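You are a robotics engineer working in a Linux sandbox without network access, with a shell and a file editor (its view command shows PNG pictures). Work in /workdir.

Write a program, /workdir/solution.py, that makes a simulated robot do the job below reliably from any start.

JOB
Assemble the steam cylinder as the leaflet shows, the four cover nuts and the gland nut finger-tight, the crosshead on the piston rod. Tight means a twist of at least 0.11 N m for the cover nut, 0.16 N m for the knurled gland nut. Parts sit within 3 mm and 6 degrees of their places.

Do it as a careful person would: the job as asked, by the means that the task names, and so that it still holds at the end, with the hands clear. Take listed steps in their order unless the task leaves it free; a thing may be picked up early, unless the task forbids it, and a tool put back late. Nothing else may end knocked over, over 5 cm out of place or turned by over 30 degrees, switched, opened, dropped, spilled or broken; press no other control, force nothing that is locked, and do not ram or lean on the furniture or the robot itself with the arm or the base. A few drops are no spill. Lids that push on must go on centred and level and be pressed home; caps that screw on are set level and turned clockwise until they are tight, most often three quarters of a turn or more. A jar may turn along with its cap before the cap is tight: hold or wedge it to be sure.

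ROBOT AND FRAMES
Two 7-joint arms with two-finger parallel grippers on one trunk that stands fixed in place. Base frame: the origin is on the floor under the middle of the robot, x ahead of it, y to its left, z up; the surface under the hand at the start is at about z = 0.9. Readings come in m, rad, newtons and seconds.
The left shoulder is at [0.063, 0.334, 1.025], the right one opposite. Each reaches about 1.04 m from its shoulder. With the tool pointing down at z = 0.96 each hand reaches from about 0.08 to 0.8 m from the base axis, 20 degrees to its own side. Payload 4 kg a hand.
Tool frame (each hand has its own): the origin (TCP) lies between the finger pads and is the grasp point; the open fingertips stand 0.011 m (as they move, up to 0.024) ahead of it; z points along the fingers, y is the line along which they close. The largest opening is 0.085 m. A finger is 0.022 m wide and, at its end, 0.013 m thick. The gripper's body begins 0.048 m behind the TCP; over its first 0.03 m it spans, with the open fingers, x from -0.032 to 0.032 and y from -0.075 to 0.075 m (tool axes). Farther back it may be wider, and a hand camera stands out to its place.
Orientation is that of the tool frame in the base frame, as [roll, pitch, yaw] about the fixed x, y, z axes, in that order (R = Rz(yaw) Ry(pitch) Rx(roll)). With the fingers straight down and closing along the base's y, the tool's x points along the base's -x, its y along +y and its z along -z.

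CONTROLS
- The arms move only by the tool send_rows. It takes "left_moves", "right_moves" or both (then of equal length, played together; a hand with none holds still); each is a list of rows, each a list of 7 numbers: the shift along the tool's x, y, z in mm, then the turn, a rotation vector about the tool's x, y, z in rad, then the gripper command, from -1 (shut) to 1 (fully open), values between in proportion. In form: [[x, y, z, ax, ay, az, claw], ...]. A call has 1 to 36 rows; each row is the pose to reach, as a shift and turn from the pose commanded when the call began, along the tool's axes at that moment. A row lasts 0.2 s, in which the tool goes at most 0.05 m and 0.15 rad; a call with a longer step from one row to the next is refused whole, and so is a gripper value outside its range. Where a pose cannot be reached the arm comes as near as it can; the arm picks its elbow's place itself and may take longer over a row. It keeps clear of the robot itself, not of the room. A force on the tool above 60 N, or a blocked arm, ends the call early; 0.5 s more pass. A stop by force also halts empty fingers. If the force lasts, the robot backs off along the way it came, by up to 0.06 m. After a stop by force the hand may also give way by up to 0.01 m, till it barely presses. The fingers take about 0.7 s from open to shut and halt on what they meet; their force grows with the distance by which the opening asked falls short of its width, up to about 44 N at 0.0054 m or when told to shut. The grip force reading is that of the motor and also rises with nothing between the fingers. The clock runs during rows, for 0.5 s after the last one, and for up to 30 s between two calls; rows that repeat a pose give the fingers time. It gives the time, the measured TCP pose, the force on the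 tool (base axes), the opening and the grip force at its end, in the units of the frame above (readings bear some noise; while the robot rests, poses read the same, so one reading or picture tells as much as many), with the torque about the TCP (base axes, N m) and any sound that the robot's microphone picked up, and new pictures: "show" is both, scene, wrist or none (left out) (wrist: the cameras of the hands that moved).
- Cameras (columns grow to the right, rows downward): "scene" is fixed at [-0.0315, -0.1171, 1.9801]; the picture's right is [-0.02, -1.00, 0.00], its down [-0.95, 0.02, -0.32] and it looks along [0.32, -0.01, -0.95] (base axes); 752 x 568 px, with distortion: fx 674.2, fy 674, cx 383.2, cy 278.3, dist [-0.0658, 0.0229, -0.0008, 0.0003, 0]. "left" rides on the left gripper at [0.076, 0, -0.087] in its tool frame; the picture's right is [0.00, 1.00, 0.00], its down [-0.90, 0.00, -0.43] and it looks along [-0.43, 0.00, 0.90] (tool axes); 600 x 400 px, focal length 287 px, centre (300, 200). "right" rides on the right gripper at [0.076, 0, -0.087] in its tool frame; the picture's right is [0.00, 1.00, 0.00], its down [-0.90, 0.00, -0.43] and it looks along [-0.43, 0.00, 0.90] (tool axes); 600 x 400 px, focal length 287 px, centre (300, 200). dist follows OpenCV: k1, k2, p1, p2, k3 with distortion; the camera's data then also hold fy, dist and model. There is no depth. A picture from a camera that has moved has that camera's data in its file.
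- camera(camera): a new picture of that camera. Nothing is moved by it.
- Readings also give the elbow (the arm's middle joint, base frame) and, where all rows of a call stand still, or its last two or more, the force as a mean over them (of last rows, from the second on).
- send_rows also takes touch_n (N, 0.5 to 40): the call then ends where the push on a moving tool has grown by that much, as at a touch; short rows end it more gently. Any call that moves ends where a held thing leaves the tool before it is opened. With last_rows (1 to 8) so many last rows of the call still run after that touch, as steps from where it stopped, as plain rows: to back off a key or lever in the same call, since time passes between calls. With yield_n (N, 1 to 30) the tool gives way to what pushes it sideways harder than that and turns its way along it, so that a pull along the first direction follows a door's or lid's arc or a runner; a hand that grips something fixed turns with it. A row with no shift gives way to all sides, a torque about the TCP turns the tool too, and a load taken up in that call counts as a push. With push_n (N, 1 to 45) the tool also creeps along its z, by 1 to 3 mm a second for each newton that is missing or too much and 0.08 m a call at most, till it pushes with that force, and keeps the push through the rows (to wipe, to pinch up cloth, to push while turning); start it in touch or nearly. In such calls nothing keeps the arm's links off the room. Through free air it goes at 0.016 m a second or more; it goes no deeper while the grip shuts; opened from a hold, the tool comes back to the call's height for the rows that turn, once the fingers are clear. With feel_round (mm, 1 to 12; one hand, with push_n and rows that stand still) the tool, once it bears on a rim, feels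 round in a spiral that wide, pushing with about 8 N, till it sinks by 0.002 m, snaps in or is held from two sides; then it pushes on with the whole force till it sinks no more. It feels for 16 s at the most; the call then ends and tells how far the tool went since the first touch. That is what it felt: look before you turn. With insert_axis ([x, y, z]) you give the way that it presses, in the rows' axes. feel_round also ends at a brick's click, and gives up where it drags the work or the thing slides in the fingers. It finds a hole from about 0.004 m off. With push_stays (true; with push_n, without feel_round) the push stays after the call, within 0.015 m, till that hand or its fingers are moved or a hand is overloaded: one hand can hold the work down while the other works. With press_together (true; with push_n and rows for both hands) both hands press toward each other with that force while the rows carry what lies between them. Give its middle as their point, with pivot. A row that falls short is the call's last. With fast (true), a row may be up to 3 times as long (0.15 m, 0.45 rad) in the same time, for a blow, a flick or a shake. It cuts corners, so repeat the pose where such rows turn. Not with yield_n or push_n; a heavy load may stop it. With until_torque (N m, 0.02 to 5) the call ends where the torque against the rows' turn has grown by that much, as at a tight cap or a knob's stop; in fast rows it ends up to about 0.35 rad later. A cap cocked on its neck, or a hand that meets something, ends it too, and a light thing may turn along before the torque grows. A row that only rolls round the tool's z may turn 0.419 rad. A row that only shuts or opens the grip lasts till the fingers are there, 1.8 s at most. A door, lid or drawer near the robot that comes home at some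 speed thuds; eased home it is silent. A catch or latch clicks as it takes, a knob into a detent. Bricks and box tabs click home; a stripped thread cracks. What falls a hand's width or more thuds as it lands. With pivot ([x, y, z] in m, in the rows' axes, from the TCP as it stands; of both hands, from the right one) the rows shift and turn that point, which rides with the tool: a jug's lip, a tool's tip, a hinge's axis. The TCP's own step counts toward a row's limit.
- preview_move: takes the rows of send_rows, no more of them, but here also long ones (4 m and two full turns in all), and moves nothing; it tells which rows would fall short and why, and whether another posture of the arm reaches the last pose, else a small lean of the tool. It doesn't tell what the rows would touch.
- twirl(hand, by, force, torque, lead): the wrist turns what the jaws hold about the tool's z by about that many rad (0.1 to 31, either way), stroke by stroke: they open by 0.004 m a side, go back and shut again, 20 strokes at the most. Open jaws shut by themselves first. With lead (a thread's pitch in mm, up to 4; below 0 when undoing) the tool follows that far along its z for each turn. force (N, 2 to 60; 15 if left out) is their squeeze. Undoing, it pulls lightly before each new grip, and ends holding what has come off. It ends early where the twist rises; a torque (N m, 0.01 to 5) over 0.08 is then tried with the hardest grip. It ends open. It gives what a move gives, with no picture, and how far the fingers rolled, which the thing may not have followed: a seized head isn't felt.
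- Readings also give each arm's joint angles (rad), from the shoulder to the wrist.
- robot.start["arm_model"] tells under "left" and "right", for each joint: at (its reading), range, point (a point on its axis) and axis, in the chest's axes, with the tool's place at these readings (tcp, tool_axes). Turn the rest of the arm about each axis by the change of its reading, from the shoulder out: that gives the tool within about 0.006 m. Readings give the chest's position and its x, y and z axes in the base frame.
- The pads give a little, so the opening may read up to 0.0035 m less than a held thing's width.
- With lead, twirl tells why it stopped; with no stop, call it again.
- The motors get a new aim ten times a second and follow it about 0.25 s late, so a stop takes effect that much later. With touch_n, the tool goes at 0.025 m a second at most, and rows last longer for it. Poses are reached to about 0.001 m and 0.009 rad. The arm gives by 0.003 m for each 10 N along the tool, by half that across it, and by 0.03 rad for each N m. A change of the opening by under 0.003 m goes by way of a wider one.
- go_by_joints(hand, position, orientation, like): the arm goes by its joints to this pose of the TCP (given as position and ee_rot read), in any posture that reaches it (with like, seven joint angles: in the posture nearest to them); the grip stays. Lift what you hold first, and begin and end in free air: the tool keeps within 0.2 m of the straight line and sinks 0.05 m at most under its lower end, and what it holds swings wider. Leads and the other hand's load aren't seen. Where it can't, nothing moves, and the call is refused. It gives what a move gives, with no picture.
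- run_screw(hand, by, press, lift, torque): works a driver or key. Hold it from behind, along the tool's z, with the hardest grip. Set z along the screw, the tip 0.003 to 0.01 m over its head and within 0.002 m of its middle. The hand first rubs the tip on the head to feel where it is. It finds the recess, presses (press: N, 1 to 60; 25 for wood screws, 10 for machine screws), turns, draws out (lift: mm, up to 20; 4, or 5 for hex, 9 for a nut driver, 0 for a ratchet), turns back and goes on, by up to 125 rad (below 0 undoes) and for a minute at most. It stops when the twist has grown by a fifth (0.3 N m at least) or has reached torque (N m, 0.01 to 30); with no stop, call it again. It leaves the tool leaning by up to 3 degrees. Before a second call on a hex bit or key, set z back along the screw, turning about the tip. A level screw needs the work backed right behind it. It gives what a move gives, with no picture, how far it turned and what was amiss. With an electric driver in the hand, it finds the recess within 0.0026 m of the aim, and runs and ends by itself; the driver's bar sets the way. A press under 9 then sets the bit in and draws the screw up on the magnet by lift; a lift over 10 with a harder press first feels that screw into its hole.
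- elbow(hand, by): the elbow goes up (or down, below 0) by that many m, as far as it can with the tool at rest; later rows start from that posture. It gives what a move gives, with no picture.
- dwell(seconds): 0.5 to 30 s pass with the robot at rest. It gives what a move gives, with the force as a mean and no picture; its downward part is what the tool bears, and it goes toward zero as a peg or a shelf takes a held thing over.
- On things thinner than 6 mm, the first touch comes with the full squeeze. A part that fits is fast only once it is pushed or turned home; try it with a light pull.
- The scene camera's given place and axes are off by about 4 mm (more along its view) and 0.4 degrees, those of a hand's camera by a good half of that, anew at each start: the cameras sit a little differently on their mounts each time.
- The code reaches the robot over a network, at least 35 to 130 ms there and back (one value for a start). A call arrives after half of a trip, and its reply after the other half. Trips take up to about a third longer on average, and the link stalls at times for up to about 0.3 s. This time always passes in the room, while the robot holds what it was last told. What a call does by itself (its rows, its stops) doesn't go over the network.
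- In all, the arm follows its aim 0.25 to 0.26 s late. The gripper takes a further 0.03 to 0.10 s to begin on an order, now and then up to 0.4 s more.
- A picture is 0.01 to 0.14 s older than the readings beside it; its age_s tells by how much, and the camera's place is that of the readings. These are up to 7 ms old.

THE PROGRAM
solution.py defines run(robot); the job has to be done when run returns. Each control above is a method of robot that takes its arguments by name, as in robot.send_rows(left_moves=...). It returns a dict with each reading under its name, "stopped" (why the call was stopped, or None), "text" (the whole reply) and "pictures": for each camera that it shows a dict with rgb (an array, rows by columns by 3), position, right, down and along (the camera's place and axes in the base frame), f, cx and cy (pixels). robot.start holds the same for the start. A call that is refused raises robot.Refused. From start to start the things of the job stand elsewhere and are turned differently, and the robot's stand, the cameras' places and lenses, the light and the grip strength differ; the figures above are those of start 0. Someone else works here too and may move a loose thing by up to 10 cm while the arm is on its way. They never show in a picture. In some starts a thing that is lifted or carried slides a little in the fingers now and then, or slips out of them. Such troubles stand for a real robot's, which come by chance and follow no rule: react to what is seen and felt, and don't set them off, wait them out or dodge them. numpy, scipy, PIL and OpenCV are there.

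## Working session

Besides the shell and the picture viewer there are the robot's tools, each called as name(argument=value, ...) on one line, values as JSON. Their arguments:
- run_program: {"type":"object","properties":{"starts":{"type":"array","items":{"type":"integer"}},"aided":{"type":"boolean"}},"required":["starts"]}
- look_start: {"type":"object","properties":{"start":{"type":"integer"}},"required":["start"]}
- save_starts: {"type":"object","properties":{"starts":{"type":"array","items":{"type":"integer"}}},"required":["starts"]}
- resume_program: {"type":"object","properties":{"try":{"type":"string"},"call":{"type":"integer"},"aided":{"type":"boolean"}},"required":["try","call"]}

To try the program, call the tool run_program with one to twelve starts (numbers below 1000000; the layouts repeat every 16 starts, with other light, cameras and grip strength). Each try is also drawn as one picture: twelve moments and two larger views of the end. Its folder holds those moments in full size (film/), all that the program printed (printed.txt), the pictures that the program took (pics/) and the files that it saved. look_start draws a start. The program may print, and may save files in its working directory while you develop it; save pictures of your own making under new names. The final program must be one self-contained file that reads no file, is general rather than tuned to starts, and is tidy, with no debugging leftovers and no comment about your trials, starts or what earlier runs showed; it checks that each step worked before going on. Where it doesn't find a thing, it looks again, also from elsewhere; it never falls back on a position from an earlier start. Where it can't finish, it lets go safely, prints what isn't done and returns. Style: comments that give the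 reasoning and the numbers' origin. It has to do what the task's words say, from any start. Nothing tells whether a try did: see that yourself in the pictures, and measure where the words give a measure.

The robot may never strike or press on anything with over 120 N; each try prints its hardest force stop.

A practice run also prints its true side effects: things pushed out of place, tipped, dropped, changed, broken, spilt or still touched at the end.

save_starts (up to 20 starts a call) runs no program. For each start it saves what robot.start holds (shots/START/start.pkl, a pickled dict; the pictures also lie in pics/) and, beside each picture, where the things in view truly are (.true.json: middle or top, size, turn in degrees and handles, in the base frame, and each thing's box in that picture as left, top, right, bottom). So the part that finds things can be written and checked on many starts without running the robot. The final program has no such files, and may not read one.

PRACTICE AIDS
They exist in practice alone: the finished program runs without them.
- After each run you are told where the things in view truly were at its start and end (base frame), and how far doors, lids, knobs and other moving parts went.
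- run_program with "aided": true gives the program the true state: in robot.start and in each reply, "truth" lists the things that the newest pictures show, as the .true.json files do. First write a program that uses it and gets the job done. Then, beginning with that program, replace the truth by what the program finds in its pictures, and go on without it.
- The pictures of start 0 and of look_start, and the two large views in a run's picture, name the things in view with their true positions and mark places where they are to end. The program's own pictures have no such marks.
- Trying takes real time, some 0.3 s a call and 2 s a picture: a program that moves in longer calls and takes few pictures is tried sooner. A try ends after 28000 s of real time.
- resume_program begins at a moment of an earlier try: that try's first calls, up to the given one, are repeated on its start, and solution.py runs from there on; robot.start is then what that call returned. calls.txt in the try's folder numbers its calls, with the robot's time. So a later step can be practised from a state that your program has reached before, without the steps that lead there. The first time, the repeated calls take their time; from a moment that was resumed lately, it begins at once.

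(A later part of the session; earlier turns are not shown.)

run_program(starts=[0,2,4,6,9,11,12,13,15,10,3,5], aided=true)

```text
start 0: the program ran to its end; ended at 1478 s after 856 calls; force stops 0; side effects: none; picture: runs/021_start0/film.png
truly, at the start (base frame, m): piston with rod middle [0.52, -0.01, 0.972], turned 79.0 degrees; copper gasket middle [0.308, 0.263, 0.915], turned -93.0 degrees; back cover middle [0.509, 0.263, 0.922], turned 39.0 degrees; neck bush middle [0.303, -0.117, 0.912], turned 125.0 degrees; packing ring middle [0.529, 0.057, 0.904], turned 37.0 degrees; packing ring middle [0.423, 0.0, 0.911], turned 14.0 degrees; crosshead middle [0.36, -0.299, 0.927], turned -66.0 degrees; cover nut middle [0.28, 0.039, 0.904], turned 175.0 degrees; cover nut middle [0.287, -0.216, 0.912], turned -142.0 degrees; cover nut middle [0.276, -0.452, 0.904], turned 173.0 degrees; cover nut middle [0.269, 0.114, 0.904], turned 29.0 degrees; knurled gland nut middle [0.335, -0.395, 0.908], turned 69.0 degrees; cylinder leaflet middle [0.502, -0.28, 1.033], turned -90.0 degrees; ink pad middle [0.686, -0.09, 0.908], turned -90.0 degrees; job card middle [0.686, 0.08, 0.9], turned -84.0 degrees; steel parts dish middle [0.726, 0.25, 0.921], turned -90.0 degrees
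truly, at the end (base frame, m): copper gasket middle [0.406, 0.08, 1.001], turned -90.0 degrees; back cover middle [0.406, 0.081, 1.02], turned 0.0 degrees; crosshead middle [0.406, 0.08, 1.078], turned 90.0 degrees; cover nut middle [0.441, 0.115, 1.017], turned 54.0 degrees; cover nut middle [0.371, 0.115, 1.017], turned 141.0 degrees; cover nut middle [0.441, 0.045, 1.017], turned -40.0 degrees; cover nut middle [0.371, 0.045, 1.017], turned 174.0 degrees; knurled gland nut middle [0.406, 0.081, 1.041], turned -178.0 degrees; vice jaw middle [0.211, 0.52, 0.97], slid to 0.0 (shut 0.0, open 0.08); vice screw bar middle [0.136, 0.52, 0.946], turned to 0.0 degrees (shut 0.0, open 200.0); chip brush middle [0.386, -0.66, 0.908], turned 5.0 degrees
truly, parts that move: vice jaw slides from 0 (shut) to 80 (open) mm: 0 at the start, 0 to 0 on the way, 0 at the end; vice screw bar turns from 0 (shut) to 200 (open) degrees: 0 at the start, 0 to 0 on the way, 0 at the end; second fitting bench drawer slides from 0 (shut) to 445 (open) mm: 0 at the start, 0 to 0 on the way, 0 at the end; left fitting bench drawer slides from 0 (shut) to 445 (open) mm: 0 at the start, 0 to 0 on the way, 0 at the end
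[140] done: gasket
[193] done: piston
[234] done: room round the cylinder
[290] done: back cover
[480] done: cover nut 1
[689] done: cover nut 2
[878] done: cover nut 3
[1111] done: cover nut 4
[1147] done: neck bush
[1186] done: packing ring 1
[1221] done: packing ring 2
[1393] done: gland nut
[1474] done: crosshead

start 2: the program ran to its end; ended at 1628 s after 946 calls; force stops 0; side effects: ink pad was pushed out of place; picture: runs/021_start2/film.png
truly, at the start (base frame, m): piston with rod middle [0.489, 0.339, 0.972], turned -61.0 degrees; copper gasket middle [0.261, 0.41, 0.915], turned -90.0 degrees; back cover middle [0.472, 0.594, 0.922], turned -6.0 degrees; packing ring middle [0.209, 0.218, 0.904], turned 24.0 degrees; packing ring middle [0.321, -0.151, 0.904], turned 133.0 degrees; crosshead middle [0.338, 0.048, 0.926], turned -1.0 degrees; cover nut middle [0.207, 0.138, 0.904], turned 96.0 degrees; cover nut middle [0.264, -0.083, 0.912], turned 154.0 degrees; cover nut middle [0.369, 0.149, 0.909], turned -84.0 degrees; cylinder leaflet middle [0.456, -0.132, 1.033], turned -91.0 degrees; rubber stamp middle [0.636, -0.07, 0.939], turned -90.0 degrees; ink pad middle [0.636, 0.06, 0.908], turned -90.0 degrees; pipe wrench middle [0.803, -0.07, 1.241], turned -161.0 degrees; steel parts dish middle [0.676, 0.4, 0.921], turned -90.0 degrees; job card middle [0.636, 0.23, 0.9], turned -84.0 degrees; second fitting bench drawer middle [0.368, -0.073, 0.777], slid to 0.0 (shut 0.0, open 0.445)
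truly, at the end (base frame, m): copper gasket middle [0.356, 0.23, 1.001], turned -179.0 degrees; back cover middle [0.355, 0.23, 1.02], turned -90.0 degrees; crosshead middle [0.356, 0.23, 1.078], turned 90.0 degrees; cover nut middle [0.321, 0.195, 1.017], turned 117.0 degrees; cover nut middle [0.321, 0.265, 1.017], turned 140.0 degrees; cover nut middle [0.391, 0.265, 1.017], turned 58.0 degrees; cover nut middle [0.391, 0.195, 1.017], turned -99.0 degrees; knurled gland nut middle [0.355, 0.23, 1.041], turned 61.0 degrees; vice jaw middle [0.161, 0.67, 0.97], slid to 0.0 (shut 0.0, open 0.08); vice screw bar middle [0.086, 0.67, 0.946], turned to 0.0 degrees (shut 0.0, open 200.0); chip brush middle [0.336, -0.51, 0.908], turned 5.0 degrees; safety goggles middle [0.286, -0.77, 0.937], turned -80.0 degrees; bench grinder wheels middle [0.536, -0.77, 1.025], turned to 0.0 degrees (shut 0.0, open 180.0)
truly, parts that move: second fitting bench drawer slides from 0 (shut) to 445 (open) mm: 0 at the start, 0 to 0 on the way, 0 at the end; vice jaw slides from 0 (shut) to 80 (open) mm: 0 at the start, 0 to 0 on the way, 0 at the end; bench grinder wheels turns from 0 (shut) to 180 (open) degrees: 0 at the start, 0 to 0 on the way, 0 at the end; vice screw bar turns from 0 (shut) to 200 (open) degrees: 0 at the start, 0 to 0 on the way, 0 at the end
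[172] done: gasket
[214] done: piston
[214] trying again: the cover nut lies where the fingers cannot get at it
[270] done: room round the cylinder
[316] done: back cover
[502] done: cover nut 1
[671] done: cover nut 2
[843] done: cover nut 3
[1074] done: cover nut 4
[1112] done: neck bush
[1141] done: packing ring 1
[1172] done: packing ring 2
[1307] done: gland nut
[1335] trying again: the crosshead is not where it was
[1416] trying again: the crosshead is not where it was
[1516] trying again: the left arm was stopped on its way: stopped in row 24 (left hand): the arm was blocked (upper arm on something outside); the commanded pose is now the measured one
[1583] trying again: the crosshead has shifted or tipped in the fingers
[1624] done: crosshead

start 4: the program ran to its end; ended at 1388 s after 826 calls; force stops 0; side effects: none; picture: runs/021_start4/film.png
truly, at the start (base frame, m): piston with rod middle [0.581, 0.219, 0.972], turned -134.0 degrees; copper gasket middle [0.311, 0.31, 0.915], turned -90.0 degrees; back cover middle [0.495, 0.417, 0.922], turned 144.0 degrees; neck bush middle [0.411, 0.262, 0.904], turned -63.0 degrees; packing ring middle [0.428, 0.02, 0.904], turned -156.0 degrees; packing ring middle [0.34, -0.291, 0.904], turned -12.0 degrees; crosshead middle [0.349, -0.22, 0.935], turned 61.0 degrees; cover nut middle [0.496, 0.235, 0.904], turned -168.0 degrees; cover nut middle [0.533, 0.107, 0.904], turned 172.0 degrees; cover nut middle [0.374, -0.149, 0.904], turned -129.0 degrees; cover nut middle [0.25, 0.03, 0.904], turned 10.0 degrees; knurled gland nut middle [0.279, -0.329, 0.908], turned 87.0 degrees; cylinder leaflet middle [0.502, -0.23, 1.033], turned -90.0 degrees; second fitting bench drawer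 middle [0.417, -0.173, 0.777], slid to 0.0 (shut 0.0, open 0.445); vice jaw middle [0.211, 0.57, 0.97], slid to 0.0 (shut 0.0, open 0.08); left fitting bench drawer middle [0.418, 0.381, 0.777], slid to 0.0 (shut 0.0, open 0.445)
truly, at the end (base frame, m): copper gasket middle [0.405, 0.13, 1.001], turned -90.0 degrees; back cover middle [0.405, 0.131, 1.02], turned 90.0 degrees; crosshead middle [0.406, 0.131, 1.078], turned 90.0 degrees; cover nut middle [0.371, 0.095, 1.017], turned 175.0 degrees; cover nut middle [0.441, 0.165, 1.017], turned -66.0 degrees; cover nut middle [0.441, 0.095, 1.017], turned 21.0 degrees; cover nut middle [0.371, 0.165, 1.017], turned -97.0 degrees; knurled gland nut middle [0.405, 0.131, 1.041], turned -170.0 degrees; vice jaw middle [0.211, 0.57, 0.97], slid to 0.0 (shut 0.0, open 0.08); chip brush middle [0.386, -0.61, 0.908], turned 5.0 degrees; safety goggles middle [0.336, -0.87, 0.937], turned -80.0 degrees
truly, parts that move: second fitting bench drawer slides from 0 (shut) to 445 (open) mm: 0 at the start, 0 to 0 on the way, 0 at the end; vice jaw slides from 0 (shut) to 80 (open) mm: 0 at the start, 0 to 0 on the way, 0 at the end; left fitting bench drawer slides from 0 (shut) to 445 (open) mm: 0 at the start, 0 to 0 on the way, 0 at the end; vice screw bar turns from 0 (shut) to 200 (open) degrees: 0 at the start, 0 to 0 on the way, 0 at the end
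[137] done: gasket
[188] done: piston
[219] done: room round the cylinder
[268] done: back cover
[458] done: cover nut 1
[634] done: cover nut 2
[819] done: cover nut 3
[1039] done: cover nut 4
[1072] done: neck bush
[1105] done: packing ring 1
[1178] done: packing ring 2
[1340] done: gland nut
[1379] done: crosshead

start 6: the program ran to its end; ended at 489 s after 195 calls; force stops 0; side effects: none; picture: runs/021_start6/film.png
truly, at the start (base frame, m): piston with rod middle [0.469, 0.219, 0.972], turned 120.0 degrees; copper gasket middle [0.261, 0.31, 0.915], turned -90.0 degrees; back cover middle [0.474, 0.381, 0.922], turned -13.0 degrees; neck bush middle [0.204, 0.058, 0.904], turned 138.0 degrees; packing ring middle [0.231, 0.207, 0.904], turned -102.0 degrees; packing ring middle [0.297, -0.317, 0.904], turned 102.0 degrees; crosshead middle [0.303, -0.248, 0.927], turned 86.0 degrees; cover nut middle [0.245, -0.164, 0.912], turned 145.0 degrees; cover nut middle [0.353, 0.056, 0.914], turned -125.0 degrees; cover nut middle [0.21, 0.143, 0.904], turned 81.0 degrees; cover nut middle [0.291, -0.388, 0.904], turned -132.0 degrees; knurled gland nut middle [0.204, -0.288, 0.908], turned 102.0 degrees; cylinder leaflet middle [0.452, -0.23, 1.033], turned -90.0 degrees; ink pad middle [0.636, -0.04, 0.908], turned -90.0 degrees; rubber stamp middle [0.636, -0.17, 0.939], turned -90.0 degrees; job card middle [0.636, 0.13, 0.9], turned -84.0 degrees
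truly, at the end (base frame, m): piston with rod middle [0.356, 0.13, 0.995], turned 88.0 degrees; copper gasket middle [0.356, 0.131, 1.001], turned -90.0 degrees; back cover middle [0.474, 0.381, 0.922], turned -13.0 degrees; neck bush middle [0.204, 0.058, 0.904], turned 138.0 degrees; packing ring middle [0.231, 0.207, 0.904], turned -102.0 degrees; packing ring middle [0.297, -0.317, 0.904], turned 102.0 degrees; crosshead middle [0.303, -0.248, 0.927], turned 86.0 degrees; cover nut middle [0.245, -0.164, 0.912], turned 145.0 degrees; cover nut middle [0.353, 0.056, 0.914], turned -125.0 degrees; cover nut middle [0.21, 0.143, 0.904], turned 81.0 degrees; cover nut middle [0.291, -0.388, 0.904], turned -132.0 degrees; knurled gland nut middle [0.204, -0.288, 0.908], turned 102.0 degrees; vice jaw middle [0.161, 0.57, 0.97], slid to 0.0 (shut 0.0, open 0.08); vice screw bar middle [0.086, 0.57, 0.946], turned to 0.0 degrees (shut 0.0, open 200.0); chip brush middle [0.336, -0.61, 0.908], turned 5.0 degrees; safety goggles middle [0.286, -0.87, 0.937], turned -80.0 degrees
truly, parts that move: vice jaw slides from 0 (shut) to 80 (open) mm: 0 at the start, 0 to 0 on the way, 0 at the end; vice screw bar turns from 0 (shut) to 200 (open) degrees: 0 at the start, 0 to 0 on the way, 0 at the end
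[141] done: gasket
[197] trying again: the piston does not sit in its place
[215] looking over the whole bench for a piston
[285] looking over the whole bench for a piston
[382] looking over the whole bench for a piston
[471] giving up: no piston is to be seen. Not done: piston, room round the cylinder, back cover, cover nut 1, cover nut 2, cover nut 3, cover nut 4, neck bush, packing ring 1, packing ring 2, gland nut, crosshead

start 9: the program ran to its end; ended at 547 s after 223 calls; force stops 0; side effects: none; picture: runs/021_start9/film.png
truly, at the start (base frame, m): piston with rod middle [0.502, 0.422, 0.972], turned -122.0 degrees; copper gasket middle [0.356, 0.407, 0.915], turned -89.0 degrees; back cover middle [0.585, 0.571, 0.922], turned 110.0 degrees; neck bush middle [0.345, 0.206, 0.904], turned -48.0 degrees; packing ring middle [0.412, 0.074, 0.912], turned 50.0 degrees; packing ring middle [0.58, 0.18, 0.904], turned 5.0 degrees; crosshead middle [0.338, 0.146, 0.927], turned 162.0 degrees; cover nut middle [0.447, 0.302, 0.914], turned -157.0 degrees; cover nut middle [0.421, -0.004, 0.908], turned 42.0 degrees; cover nut middle [0.475, 0.117, 0.904], turned 64.0 degrees; cover nut middle [0.422, -0.079, 0.904], turned 174.0 degrees; knurled gland nut middle [0.338, -0.188, 0.908], turned -73.0 degrees; cylinder leaflet middle [0.552, -0.13, 1.033], turned -90.0 degrees; vice jaw middle [0.261, 0.67, 0.97], slid to 0.0 (shut 0.0, open 0.08); ink pad middle [0.736, 0.06, 0.908], turned -90.0 degrees; rubber stamp middle [0.736, -0.07, 0.939], turned -90.0 degrees
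truly, at the end (base frame, m): piston with rod middle [0.456, 0.23, 0.995], turned -153.0 degrees; copper gasket middle [0.456, 0.23, 1.001], turned -180.0 degrees; back cover middle [0.585, 0.571, 0.922], turned 110.0 degrees; neck bush middle [0.345, 0.206, 0.904], turned -48.0 degrees; packing ring middle [0.412, 0.074, 0.912], turned 50.0 degrees; crosshead middle [0.338, 0.146, 0.927], turned 162.0 degrees; cover nut middle [0.421, -0.004, 0.908], turned 42.0 degrees; cover nut middle [0.475, 0.117, 0.904], turned 64.0 degrees; cover nut middle [0.422, -0.079, 0.904], turned 174.0 degrees; knurled gland nut middle [0.338, -0.188, 0.908], turned -73.0 degrees; safety goggles middle [0.386, -0.77, 0.937], turned -80.0 degrees; chip brush middle [0.436, -0.51, 0.908], turned 5.0 degrees
truly, parts that move: vice jaw slides from 0 (shut) to 80 (open) mm: 0 at the start, 0 to 0 on the way, 0 at the end; left fitting bench drawer slides from 0 (shut) to 445 (open) mm: 0 at the start, 0 to 0 on the way, 0 at the end; second fitting bench drawer slides from 0 (shut) to 445 (open) mm: 0 at the start, 0 to 0 on the way, 0 at the end; vice screw bar turns from 0 (shut) to 200 (open) degrees: 0 at the start, 0 to 0 on the way, 0 at the end
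[161] done: gasket
[217] trying again: the piston does not sit in its place
[236] looking over the whole bench for a piston
[307] looking over the whole bench for a piston
[413] looking over the whole bench for a piston
[524] giving up: no piston is to be seen. Not done: piston, room round the cylinder, back cover, cover nut 1, cover nut 2, cover nut 3, cover nut 4, neck bush, packing ring 1, packing ring 2, gland nut, crosshead

start 11: the program ran to its end; ended at 1640 s after 937 calls; force stops 0; side effects: none; picture: runs/021_start11/film.png
truly, at the start (base frame, m): piston with rod middle [0.537, 0.268, 0.972], turned 158.0 degrees; copper gasket middle [0.257, 0.41, 0.915], turned -88.0 degrees; back cover middle [0.414, 0.459, 0.922], turned -166.0 degrees; neck bush middle [0.388, 0.159, 0.914], turned -105.0 degrees; packing ring middle [0.247, 0.284, 0.904], turned 134.0 degrees; packing ring middle [0.464, 0.291, 0.904], turned -169.0 degrees; crosshead middle [0.251, -0.179, 0.927], turned -82.0 degrees; cover nut middle [0.434, 0.111, 0.904], turned -131.0 degrees; cover nut middle [0.229, -0.13, 0.909], turned -9.0 degrees; cover nut middle [0.445, 0.167, 0.904], turned -101.0 degrees; cover nut middle [0.223, 0.151, 0.904], turned 53.0 degrees; knurled gland nut middle [0.232, -0.299, 0.908], turned -150.0 degrees; cylinder leaflet middle [0.452, -0.13, 1.033], turned -90.0 degrees; rubber stamp middle [0.636, -0.07, 0.939], turned -90.0 degrees; ink pad middle [0.636, 0.06, 0.908], turned -90.0 degrees; vice jaw middle [0.161, 0.67, 0.97], slid to 0.0 (shut 0.0, open 0.08)
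truly, at the end (base frame, m): copper gasket middle [0.356, 0.231, 1.001], turned -180.0 degrees; back cover middle [0.357, 0.23, 1.02], turned 180.0 degrees; crosshead middle [0.357, 0.23, 1.078], turned -90.0 degrees; cover nut middle [0.391, 0.265, 1.017], turned -124.0 degrees; cover nut middle [0.391, 0.195, 1.017], turned 83.0 degrees; cover nut middle [0.321, 0.265, 1.017], turned 142.0 degrees; cover nut middle [0.321, 0.195, 1.017], turned 57.0 degrees; knurled gland nut middle [0.357, 0.23, 1.041], turned 51.0 degrees; chip brush middle [0.336, -0.51, 0.908], turned 5.0 degrees; safety goggles middle [0.286, -0.77, 0.937], turned -80.0 degrees; bench grinder wheels middle [0.536, -0.77, 1.025], turned to 0.0 degrees (shut 0.0, open 180.0)
truly, parts that move: vice jaw slides from 0 (shut) to 80 (open) mm: 0 at the start, 0 to 0 on the way, 0 at the end; bench grinder wheels turns from 0 (shut) to 180 (open) degrees: 0 at the start, 0 to 0 on the way, 0 at the end; vice screw bar turns from 0 (shut) to 200 (open) degrees: 0 at the start, 0 to 0 on the way, 0 at the end
[162] done: gasket
[203] done: piston
[389] done: room round the cylinder
[436] done: back cover
[617] done: cover nut 1
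[789] done: cover nut 2
[988] done: cover nut 3
[1193] done: cover nut 4
[1198] trying again: the neck bush is not where it was
[1330] done: neck bush
[1382] done: packing ring 1
[1423] done: packing ring 2
[1593] done: gland nut
[1637] done: crosshead

start 12: the program ran to its end; ended at 490 s after 213 calls; force stops 0; side effects: none; picture: runs/021_start12/film.png
truly, at the start (base frame, m): piston with rod middle [0.608, 0.169, 0.972], turned 16.0 degrees; copper gasket middle [0.361, 0.36, 0.915], turned -90.0 degrees; back cover middle [0.551, 0.463, 0.922], turned 144.0 degrees; neck bush middle [0.402, -0.243, 0.904], turned 4.0 degrees; packing ring middle [0.308, 0.188, 0.904], turned -95.0 degrees; packing ring middle [0.392, 0.085, 0.904], turned -105.0 degrees; crosshead middle [0.414, -0.311, 0.927], turned -110.0 degrees; cover nut middle [0.339, -0.343, 0.904], turned 50.0 degrees; cover nut middle [0.518, 0.142, 0.914], turned -173.0 degrees; cover nut middle [0.333, 0.136, 0.904], turned 122.0 degrees; cover nut middle [0.62, 0.102, 0.904], turned 84.0 degrees; knurled gland nut middle [0.33, -0.24, 0.908], turned 39.0 degrees; cylinder leaflet middle [0.552, -0.18, 1.033], turned -90.0 degrees; second fitting bench drawer middle [0.468, -0.123, 0.777], slid to 0.0 (shut 0.0, open 0.445); chip brush middle [0.436, -0.56, 0.908], turned 5.0 degrees
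truly, at the end (base frame, m): piston with rod middle [0.456, 0.18, 0.995], turned 24.0 degrees; copper gasket middle [0.456, 0.18, 1.001], turned -90.0 degrees; back cover middle [0.551, 0.463, 0.922], turned 144.0 degrees; neck bush middle [0.402, -0.243, 0.904], turned 4.0 degrees; packing ring middle [0.392, 0.085, 0.904], turned -105.0 degrees; crosshead middle [0.414, -0.311, 0.927], turned -110.0 degrees; cover nut middle [0.339, -0.343, 0.904], turned 50.0 degrees; cover nut middle [0.518, 0.142, 0.914], turned -173.0 degrees; cover nut middle [0.333, 0.136, 0.904], turned 122.0 degrees; knurled gland nut middle [0.33, -0.24, 0.908], turned 39.0 degrees; vice jaw middle [0.261, 0.62, 0.97], slid to 0.0 (shut 0.0, open 0.08); chip brush middle [0.436, -0.56, 0.908], turned 5.0 degrees; safety goggles middle [0.386, -0.82, 0.937], turned -80.0 degrees
truly, parts that move: second fitting bench drawer slides from 0 (shut) to 445 (open) mm: 0 at the start, 0 to 0 on the way, 0 at the end; vice jaw slides from 0 (shut) to 80 (open) mm: 0 at the start, 0 to 0 on the way, 0 at the end; left fitting bench drawer slides from 0 (shut) to 445 (open) mm: 0 at the start, 0 to 0 on the way, 0 at the end; vice screw bar turns from 0 (shut) to 200 (open) degrees: 0 at the start, 0 to 0 on the way, 0 at the end
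[142] done: gasket
[198] trying again: the piston does not sit in its place
[215] looking over the whole bench for a piston
[279] looking over the whole bench for a piston
[373] looking over the whole bench for a piston
[473] giving up: no piston is to be seen. Not done: piston, room round the cylinder, back cover, cover nut 1, cover nut 2, cover nut 3, cover nut 4, neck bush, packing ring 1, packing ring 2, gland nut, crosshead

start 13: the program ran to its end; ended at 362 s after 144 calls; force stops 0; side effects: none; picture: runs/021_start13/film.png
truly, at the start (base frame, m): piston with rod middle [0.544, 0.007, 0.972], turned 99.0 degrees; copper gasket middle [0.311, 0.21, 0.915], turned -90.0 degrees; back cover middle [0.52, 0.341, 0.922], turned -129.0 degrees; neck bush middle [0.525, 0.103, 0.904], turned 15.0 degrees; packing ring middle [0.294, 0.079, 0.904], turned 85.0 degrees; packing ring middle [0.267, -0.033, 0.904], turned -32.0 degrees; crosshead middle [0.312, -0.447, 0.927], turned 14.0 degrees; cover nut middle [0.468, -0.051, 0.909], turned -70.0 degrees; cover nut middle [0.309, -0.236, 0.912], turned 14.0 degrees; cover nut middle [0.313, -0.323, 0.912], turned 91.0 degrees; knurled gland nut middle [0.318, -0.378, 0.908], turned 6.0 degrees; cylinder leaflet middle [0.502, -0.33, 1.033], turned -90.0 degrees; job card middle [0.686, 0.03, 0.9], turned -84.0 degrees; ink pad middle [0.686, -0.14, 0.908], turned -90.0 degrees; ear defenders middle [0.846, 0.01, 1.318], turned 90.0 degrees; steel parts dish middle [0.726, 0.2, 0.921], turned -90.0 degrees
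truly, at the end (base frame, m): piston with rod middle [0.406, 0.03, 0.995], turned 112.0 degrees; copper gasket middle [0.405, 0.03, 1.001], turned -90.0 degrees; back cover middle [0.52, 0.341, 0.922], turned -129.0 degrees; neck bush middle [0.525, 0.103, 0.904], turned 15.0 degrees; packing ring middle [0.294, 0.079, 0.904], turned 85.0 degrees; packing ring middle [0.267, -0.033, 0.904], turned -32.0 degrees; crosshead middle [0.312, -0.447, 0.927], turned 14.0 degrees; cover nut middle [0.471, -0.055, 0.904], turned -68.0 degrees; cover nut middle [0.441, 0.097, 0.914], turned -92.0 degrees; cover nut middle [0.309, -0.236, 0.912], turned 14.0 degrees; cover nut middle [0.313, -0.323, 0.912], turned 91.0 degrees; knurled gland nut middle [0.318, -0.378, 0.908], turned 6.0 degrees; vice jaw middle [0.211, 0.47, 0.97], slid to 0.0 (shut 0.0, open 0.08); chip brush middle [0.386, -0.71, 0.908], turned 5.0 degrees; cylinder leaflet middle [0.502, -0.33, 1.033], turned -90.0 degrees
truly, parts that move: vice jaw slides from 0 (shut) to 80 (open) mm: 0 at the start, 0 to 0 on the way, 0 at the end; vice screw bar turns from 0 (shut) to 200 (open) degrees: 0 at the start, 0 to 0 on the way, 0 at the end; second fitting bench drawer slides from 0 (shut) to 445 (open) mm: 0 at the start, 0 to 0 on the way, 0 at the end
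[140] done: gasket
[181] done: piston
[362] trying again: there is no clear way for the right arm
[362] trying again: there is no clear way for the right arm
[362] trying again: there is no clear way for the right arm
[362] trying again: there is no clear way for the right arm
[362] trying again: there is no clear way for the right arm
[362] trying again: there is no clear way for the right arm
[362] trying again: there is no clear way for the right arm
[362] trying again: there is no clear way for the right arm
[362] giving up: there is no clear way for the right arm. Not done: room round the cylinder, back cover, cover nut 1, cover nut 2, cover nut 3, cover nut 4, neck bush, packing ring 1, packing ring 2, gland nut, crosshead

start 15: the program ran to its end; ended at 1149 s after 702 calls; force stops 0; side effects: none; picture: runs/021_start15/film.png
truly, at the start (base frame, m): piston with rod middle [0.381, 0.333, 0.972], turned 175.0 degrees; copper gasket middle [0.361, 0.21, 0.915], turned -90.0 degrees; back cover middle [0.529, 0.262, 0.922], turned -135.0 degrees; neck bush middle [0.484, -0.073, 0.904], turned -145.0 degrees; packing ring middle [0.346, 0.052, 0.904], turned -38.0 degrees; packing ring middle [0.608, -0.067, 0.904], turned -101.0 degrees; crosshead middle [0.379, -0.364, 0.913], turned 11.0 degrees; cover nut middle [0.621, 0.065, 0.904], turned 134.0 degrees; cover nut middle [0.393, -0.415, 0.904], turned -37.0 degrees; cover nut middle [0.299, -0.032, 0.904], turned -176.0 degrees; cover nut middle [0.339, -0.03, 0.904], turned -55.0 degrees; knurled gland nut middle [0.315, -0.46, 0.908], turned 149.0 degrees; cylinder leaflet middle [0.552, -0.33, 1.033], turned -90.0 degrees; vice jaw middle [0.261, 0.47, 0.97], slid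 to 0.0 (shut 0.0, open 0.08); left fitting bench drawer middle [0.468, 0.281, 0.777], slid to 0.0 (shut 0.0, open 0.445)
truly, at the end (base frame, m): piston with rod middle [0.456, 0.03, 0.995], turned 122.0 degrees; copper gasket middle [0.455, 0.029, 1.001], turned -90.0 degrees; back cover middle [0.455, 0.03, 1.02], turned 180.0 degrees; neck bush middle [0.455, 0.03, 1.021], turned -150.0 degrees; packing ring middle [0.455, 0.03, 1.03], turned -49.0 degrees; packing ring middle [0.608, -0.067, 0.904], turned -101.0 degrees; crosshead middle [0.379, -0.364, 0.913], turned 11.0 degrees; cover nut middle [0.421, 0.065, 1.017], turned 23.0 degrees; cover nut middle [0.491, -0.005, 1.017], turned 20.0 degrees; cover nut middle [0.421, -0.005, 1.017], turned -123.0 degrees; cover nut middle [0.491, 0.065, 1.017], turned 172.0 degrees; knurled gland nut middle [0.315, -0.46, 0.908], turned 149.0 degrees; chip brush middle [0.436, -0.71, 0.908], turned 5.0 degrees
truly, parts that move: vice jaw slides from 0 (shut) to 80 (open) mm: 0 at the start, 0 to 0 on the way, 0 at the end; left fitting bench drawer slides from 0 (shut) to 445 (open) mm: 0 at the start, 0 to 0 on the way, 0 at the end; vice screw bar turns from 0 (shut) to 200 (open) degrees: 0 at the start, 0 to 0 on the way, 0 at the end; second fitting bench drawer slides from 0 (shut) to 445 (open) mm: 0 at the start, 0 to 0 on the way, 0 at the end
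[140] done: gasket
[182] done: piston
[237] done: room round the cylinder
[280] done: back cover
[467] done: cover nut 1
[652] done: cover nut 2
[837] done: cover nut 3
[1069] done: cover nut 4
[1101] done: neck bush
[1139] done: packing ring 1
[1148] trying again: there is no clear way for the right arm
[1148] trying again: there is no clear way for the right arm
[1148] trying again: there is no clear way for the right arm
[1148] trying again: there is no clear way for the right arm
[1148] trying again: there is no clear way for the right arm
[1148] trying again: there is no clear way for the right arm
[1148] trying again: there is no clear way for the right arm
[1148] trying again: there is no clear way for the right arm
[1148] giving up: there is no clear way for the right arm. Not done: packing ring 2, gland nut, crosshead

start 10: the program ran to its end; ended at 1472 s after 867 calls; force stops 0; side effects: none; picture: runs/021_start10/film.png
truly, at the start (base frame, m): piston with rod middle [0.595, 0.356, 0.972], turned 112.0 degrees; copper gasket middle [0.361, 0.41, 0.915], turned -90.0 degrees; back cover middle [0.544, 0.537, 0.922], turned 16.0 degrees; neck bush middle [0.602, 0.247, 0.904], turned -168.0 degrees; packing ring middle [0.411, -0.166, 0.904], turned 70.0 degrees; packing ring middle [0.381, -0.248, 0.904], turned -72.0 degrees; crosshead middle [0.384, -0.094, 0.935], turned -90.0 degrees; cover nut middle [0.555, 0.229, 0.904], turned 61.0 degrees; cover nut middle [0.388, 0.109, 0.909], turned -68.0 degrees; cover nut middle [0.309, -0.285, 0.904], turned -85.0 degrees; cover nut middle [0.461, 0.119, 0.904], turned 7.0 degrees; knurled gland nut middle [0.317, -0.184, 0.908], turned -89.0 degrees; cylinder leaflet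 middle [0.552, -0.13, 1.033], turned -90.0 degrees; second fitting bench drawer middle [0.468, -0.073, 0.777], slid to 0.0 (shut 0.0, open 0.445)
truly, at the end (base frame, m): copper gasket middle [0.457, 0.231, 1.001], turned 180.0 degrees; back cover middle [0.457, 0.23, 1.02], turned 0.0 degrees; crosshead middle [0.456, 0.23, 1.078], turned -90.0 degrees; cover nut middle [0.491, 0.265, 1.017], turned -62.0 degrees; cover nut middle [0.421, 0.195, 1.017], turned -123.0 degrees; cover nut middle [0.491, 0.195, 1.017], turned -35.0 degrees; cover nut middle [0.421, 0.265, 1.017], turned -97.0 degrees; knurled gland nut middle [0.457, 0.23, 1.041], turned 88.0 degrees; vice jaw middle [0.261, 0.67, 0.97], slid to 0.0 (shut 0.0, open 0.08); vice screw bar middle [0.186, 0.67, 0.946], turned to 0.0 degrees (shut 0.0, open 200.0); safety goggles middle [0.386, -0.77, 0.937], turned -80.0 degrees; chip brush middle [0.436, -0.51, 0.908], turned 5.0 degrees
truly, parts that move: second fitting bench drawer slides from 0 (shut) to 445 (open) mm: 0 at the start, 0 to 0 on the way, 0 at the end; vice jaw slides from 0 (shut) to 80 (open) mm: 0 at the start, 0 to 0 on the way, 0 at the end; vice screw bar turns from 0 (shut) to 200 (open) degrees: 0 at the start, 0 to 0 on the way, 0 at the end
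[145] done: gasket
[184] done: piston
[195] trying again: the cover nut is not where it was
[318] done: room round the cylinder
[337] trying again: the left arm was stopped on its way: stopped in row 13 (left hand): the held thing left the tool; the commanded pose is now the measured one
[405] done: back cover
[584] done: cover nut 1
[781] done: cover nut 2
[968] done: cover nut 3
[1200] done: cover nut 4
[1230] done: neck bush
[1265] done: packing ring 1
[1299] done: packing ring 2
[1432] done: gland nut
[1469] done: crosshead

start 3: the program ran to its end; ended at 1307 s after 786 calls; force stops 0; side effects: none; picture: runs/021_start3/film.png
truly, at the start (base frame, m): piston with rod middle [0.654, 0.279, 0.972], turned 107.0 degrees; copper gasket middle [0.411, 0.36, 0.915], turned -90.0 degrees; back cover middle [0.52, 0.538, 0.922], turned 75.0 degrees; neck bush middle [0.39, 0.126, 0.904], turned 162.0 degrees; packing ring middle [0.386, 0.213, 0.904], turned -58.0 degrees; packing ring middle [0.39, 0.01, 0.912], turned -38.0 degrees; crosshead middle [0.36, -0.236, 0.927], turned -153.0 degrees; cover nut middle [0.403, -0.079, 0.912], turned -176.0 degrees; cover nut middle [0.599, 0.073, 0.904], turned -40.0 degrees; cover nut middle [0.476, -0.125, 0.904], turned 2.0 degrees; cover nut middle [0.501, 0.07, 0.904], turned -126.0 degrees; knurled gland nut middle [0.424, -0.198, 0.908], turned -90.0 degrees; cylinder leaflet middle [0.602, -0.18, 1.033], turned -90.0 degrees; vice jaw middle [0.311, 0.62, 0.97], slid to 0.0 (shut 0.0, open 0.08)
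truly, at the end (base frame, m): copper gasket middle [0.506, 0.181, 1.001], turned -90.0 degrees; back cover middle [0.507, 0.18, 1.02], turned 0.0 degrees; crosshead middle [0.507, 0.18, 1.078], turned -90.0 degrees; cover nut middle [0.471, 0.145, 1.017], turned -124.0 degrees; cover nut middle [0.541, 0.215, 1.017], turned 114.0 degrees; cover nut middle [0.541, 0.145, 1.017], turned -158.0 degrees; cover nut middle [0.471, 0.215, 1.017], turned 141.0 degrees; knurled gland nut middle [0.507, 0.18, 1.041], turned 138.0 degrees; vice jaw middle [0.311, 0.62, 0.97], slid to 0.0 (shut 0.0, open 0.08); vice screw bar middle [0.236, 0.62, 0.946], turned to 0.0 degrees (shut 0.0, open 200.0); chip brush middle [0.486, -0.56, 0.908], turned 5.0 degrees; safety goggles middle [0.436, -0.82, 0.937], turned -80.0 degrees
truly, parts that move: vice jaw slides from 0 (shut) to 80 (open) mm: 0 at the start, 0 to 0 on the way, 0 at the end; second fitting bench drawer slides from 0 (shut) to 445 (open) mm: 0 at the start, 0 to 0 on the way, 0 at the end; left fitting bench drawer slides from 0 (shut) to 445 (open) mm: 0 at the start, 0 to 0 on the way, 0 at the end; vice screw bar turns from 0 (shut) to 200 (open) degrees: 0 at the start, 0 to 0 on the way, 0 at the end
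[136] done: gasket
[179] done: piston
[234] done: room round the cylinder
[279] done: back cover
[456] done: cover nut 1
[641] done: cover nut 2
[825] done: cover nut 3
[1035] done: cover nut 4
[1065] done: neck bush
[1098] done: packing ring 1
[1128] done: packing ring 2
[1266] done: gland nut
[1302] done: crosshead

start 5: the program ran to its end; ended at 689 s after 282 calls; force stops 0; side effects: none; picture: runs/021_start5/film.png
truly, at the start (base frame, m): piston with rod middle [0.642, 0.25, 0.972], turned -154.0 degrees; copper gasket middle [0.347, 0.259, 0.915], turned -92.0 degrees; back cover middle [0.54, 0.383, 0.922], turned 81.0 degrees; neck bush middle [0.311, 0.139, 0.904], turned -127.0 degrees; packing ring middle [0.606, 0.02, 0.904], turned 138.0 degrees; packing ring middle [0.414, -0.315, 0.904], turned -171.0 degrees; crosshead middle [0.396, -0.258, 0.935], turned 37.0 degrees; cover nut middle [0.425, -0.155, 0.904], turned 111.0 degrees; cover nut middle [0.389, 0.148, 0.914], turned -33.0 degrees; cover nut middle [0.342, -0.175, 0.912], turned 24.0 degrees; cover nut middle [0.389, -0.419, 0.904], turned -169.0 degrees; knurled gland nut middle [0.318, -0.333, 0.908], turned 143.0 degrees; cylinder leaflet middle [0.552, -0.28, 1.033], turned -90.0 degrees; second fitting bench drawer middle [0.468, -0.223, 0.777], slid to 0.0 (shut 0.0, open 0.445); vice jaw middle [0.261, 0.52, 0.97], slid to 0.0 (shut 0.0, open 0.08)
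truly, at the end (base frame, m): piston with rod middle [0.38, 0.185, 0.92], turned -49.0 degrees; copper gasket middle [0.455, 0.081, 1.001], turned -90.0 degrees; back cover middle [0.54, 0.383, 0.922], turned 81.0 degrees; packing ring middle [0.414, -0.315, 0.904], turned -171.0 degrees; crosshead middle [0.396, -0.258, 0.935], turned 37.0 degrees; cover nut middle [0.425, -0.155, 0.904], turned 111.0 degrees; cover nut middle [0.342, -0.175, 0.912], turned 24.0 degrees; cover nut middle [0.389, -0.419, 0.904], turned -169.0 degrees; knurled gland nut middle [0.318, -0.333, 0.908], turned 143.0 degrees; vice jaw middle [0.261, 0.52, 0.97], slid to 0.0 (shut 0.0, open 0.08); vice screw bar middle [0.186, 0.52, 0.946], turned to 0.0 degrees (shut 0.0, open 200.0); chip brush middle [0.436, -0.66, 0.908], turned 5.0 degrees
truly, parts that move: second fitting bench drawer slides from 0 (shut) to 445 (open) mm: 0 at the start, 0 to 0 on the way, 0 at the end; vice jaw slides from 0 (shut) to 80 (open) mm: 0 at the start, 0 to 0 on the way, 0 at the end; vice screw bar turns from 0 (shut) to 200 (open) degrees: 0 at the start, 0 to 0 on the way, 0 at the end; left fitting bench drawer slides from 0 (shut) to 445 (open) mm: 0 at the start, 0 to 0 on the way, 0 at the end
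[143] done: gasket
[158] trying again: the left arm was stopped on its way: stopped in row 11 (left hand): the held thing left the tool; the commanded pose is now the measured one
[212] looking over the whole bench for a piston
[275] looking over the whole bench for a piston
[430] looking over the whole bench for a piston
[491] looking over the whole bench for a piston
[575] looking over the whole bench for a piston
[663] giving up: no piston is to be seen. Not done: piston, room round the cylinder, back cover, cover nut 1, cover nut 2, cover nut 3, cover nut 4, neck bush, packing ring 1, packing ring 2, gland nut, crosshead
```

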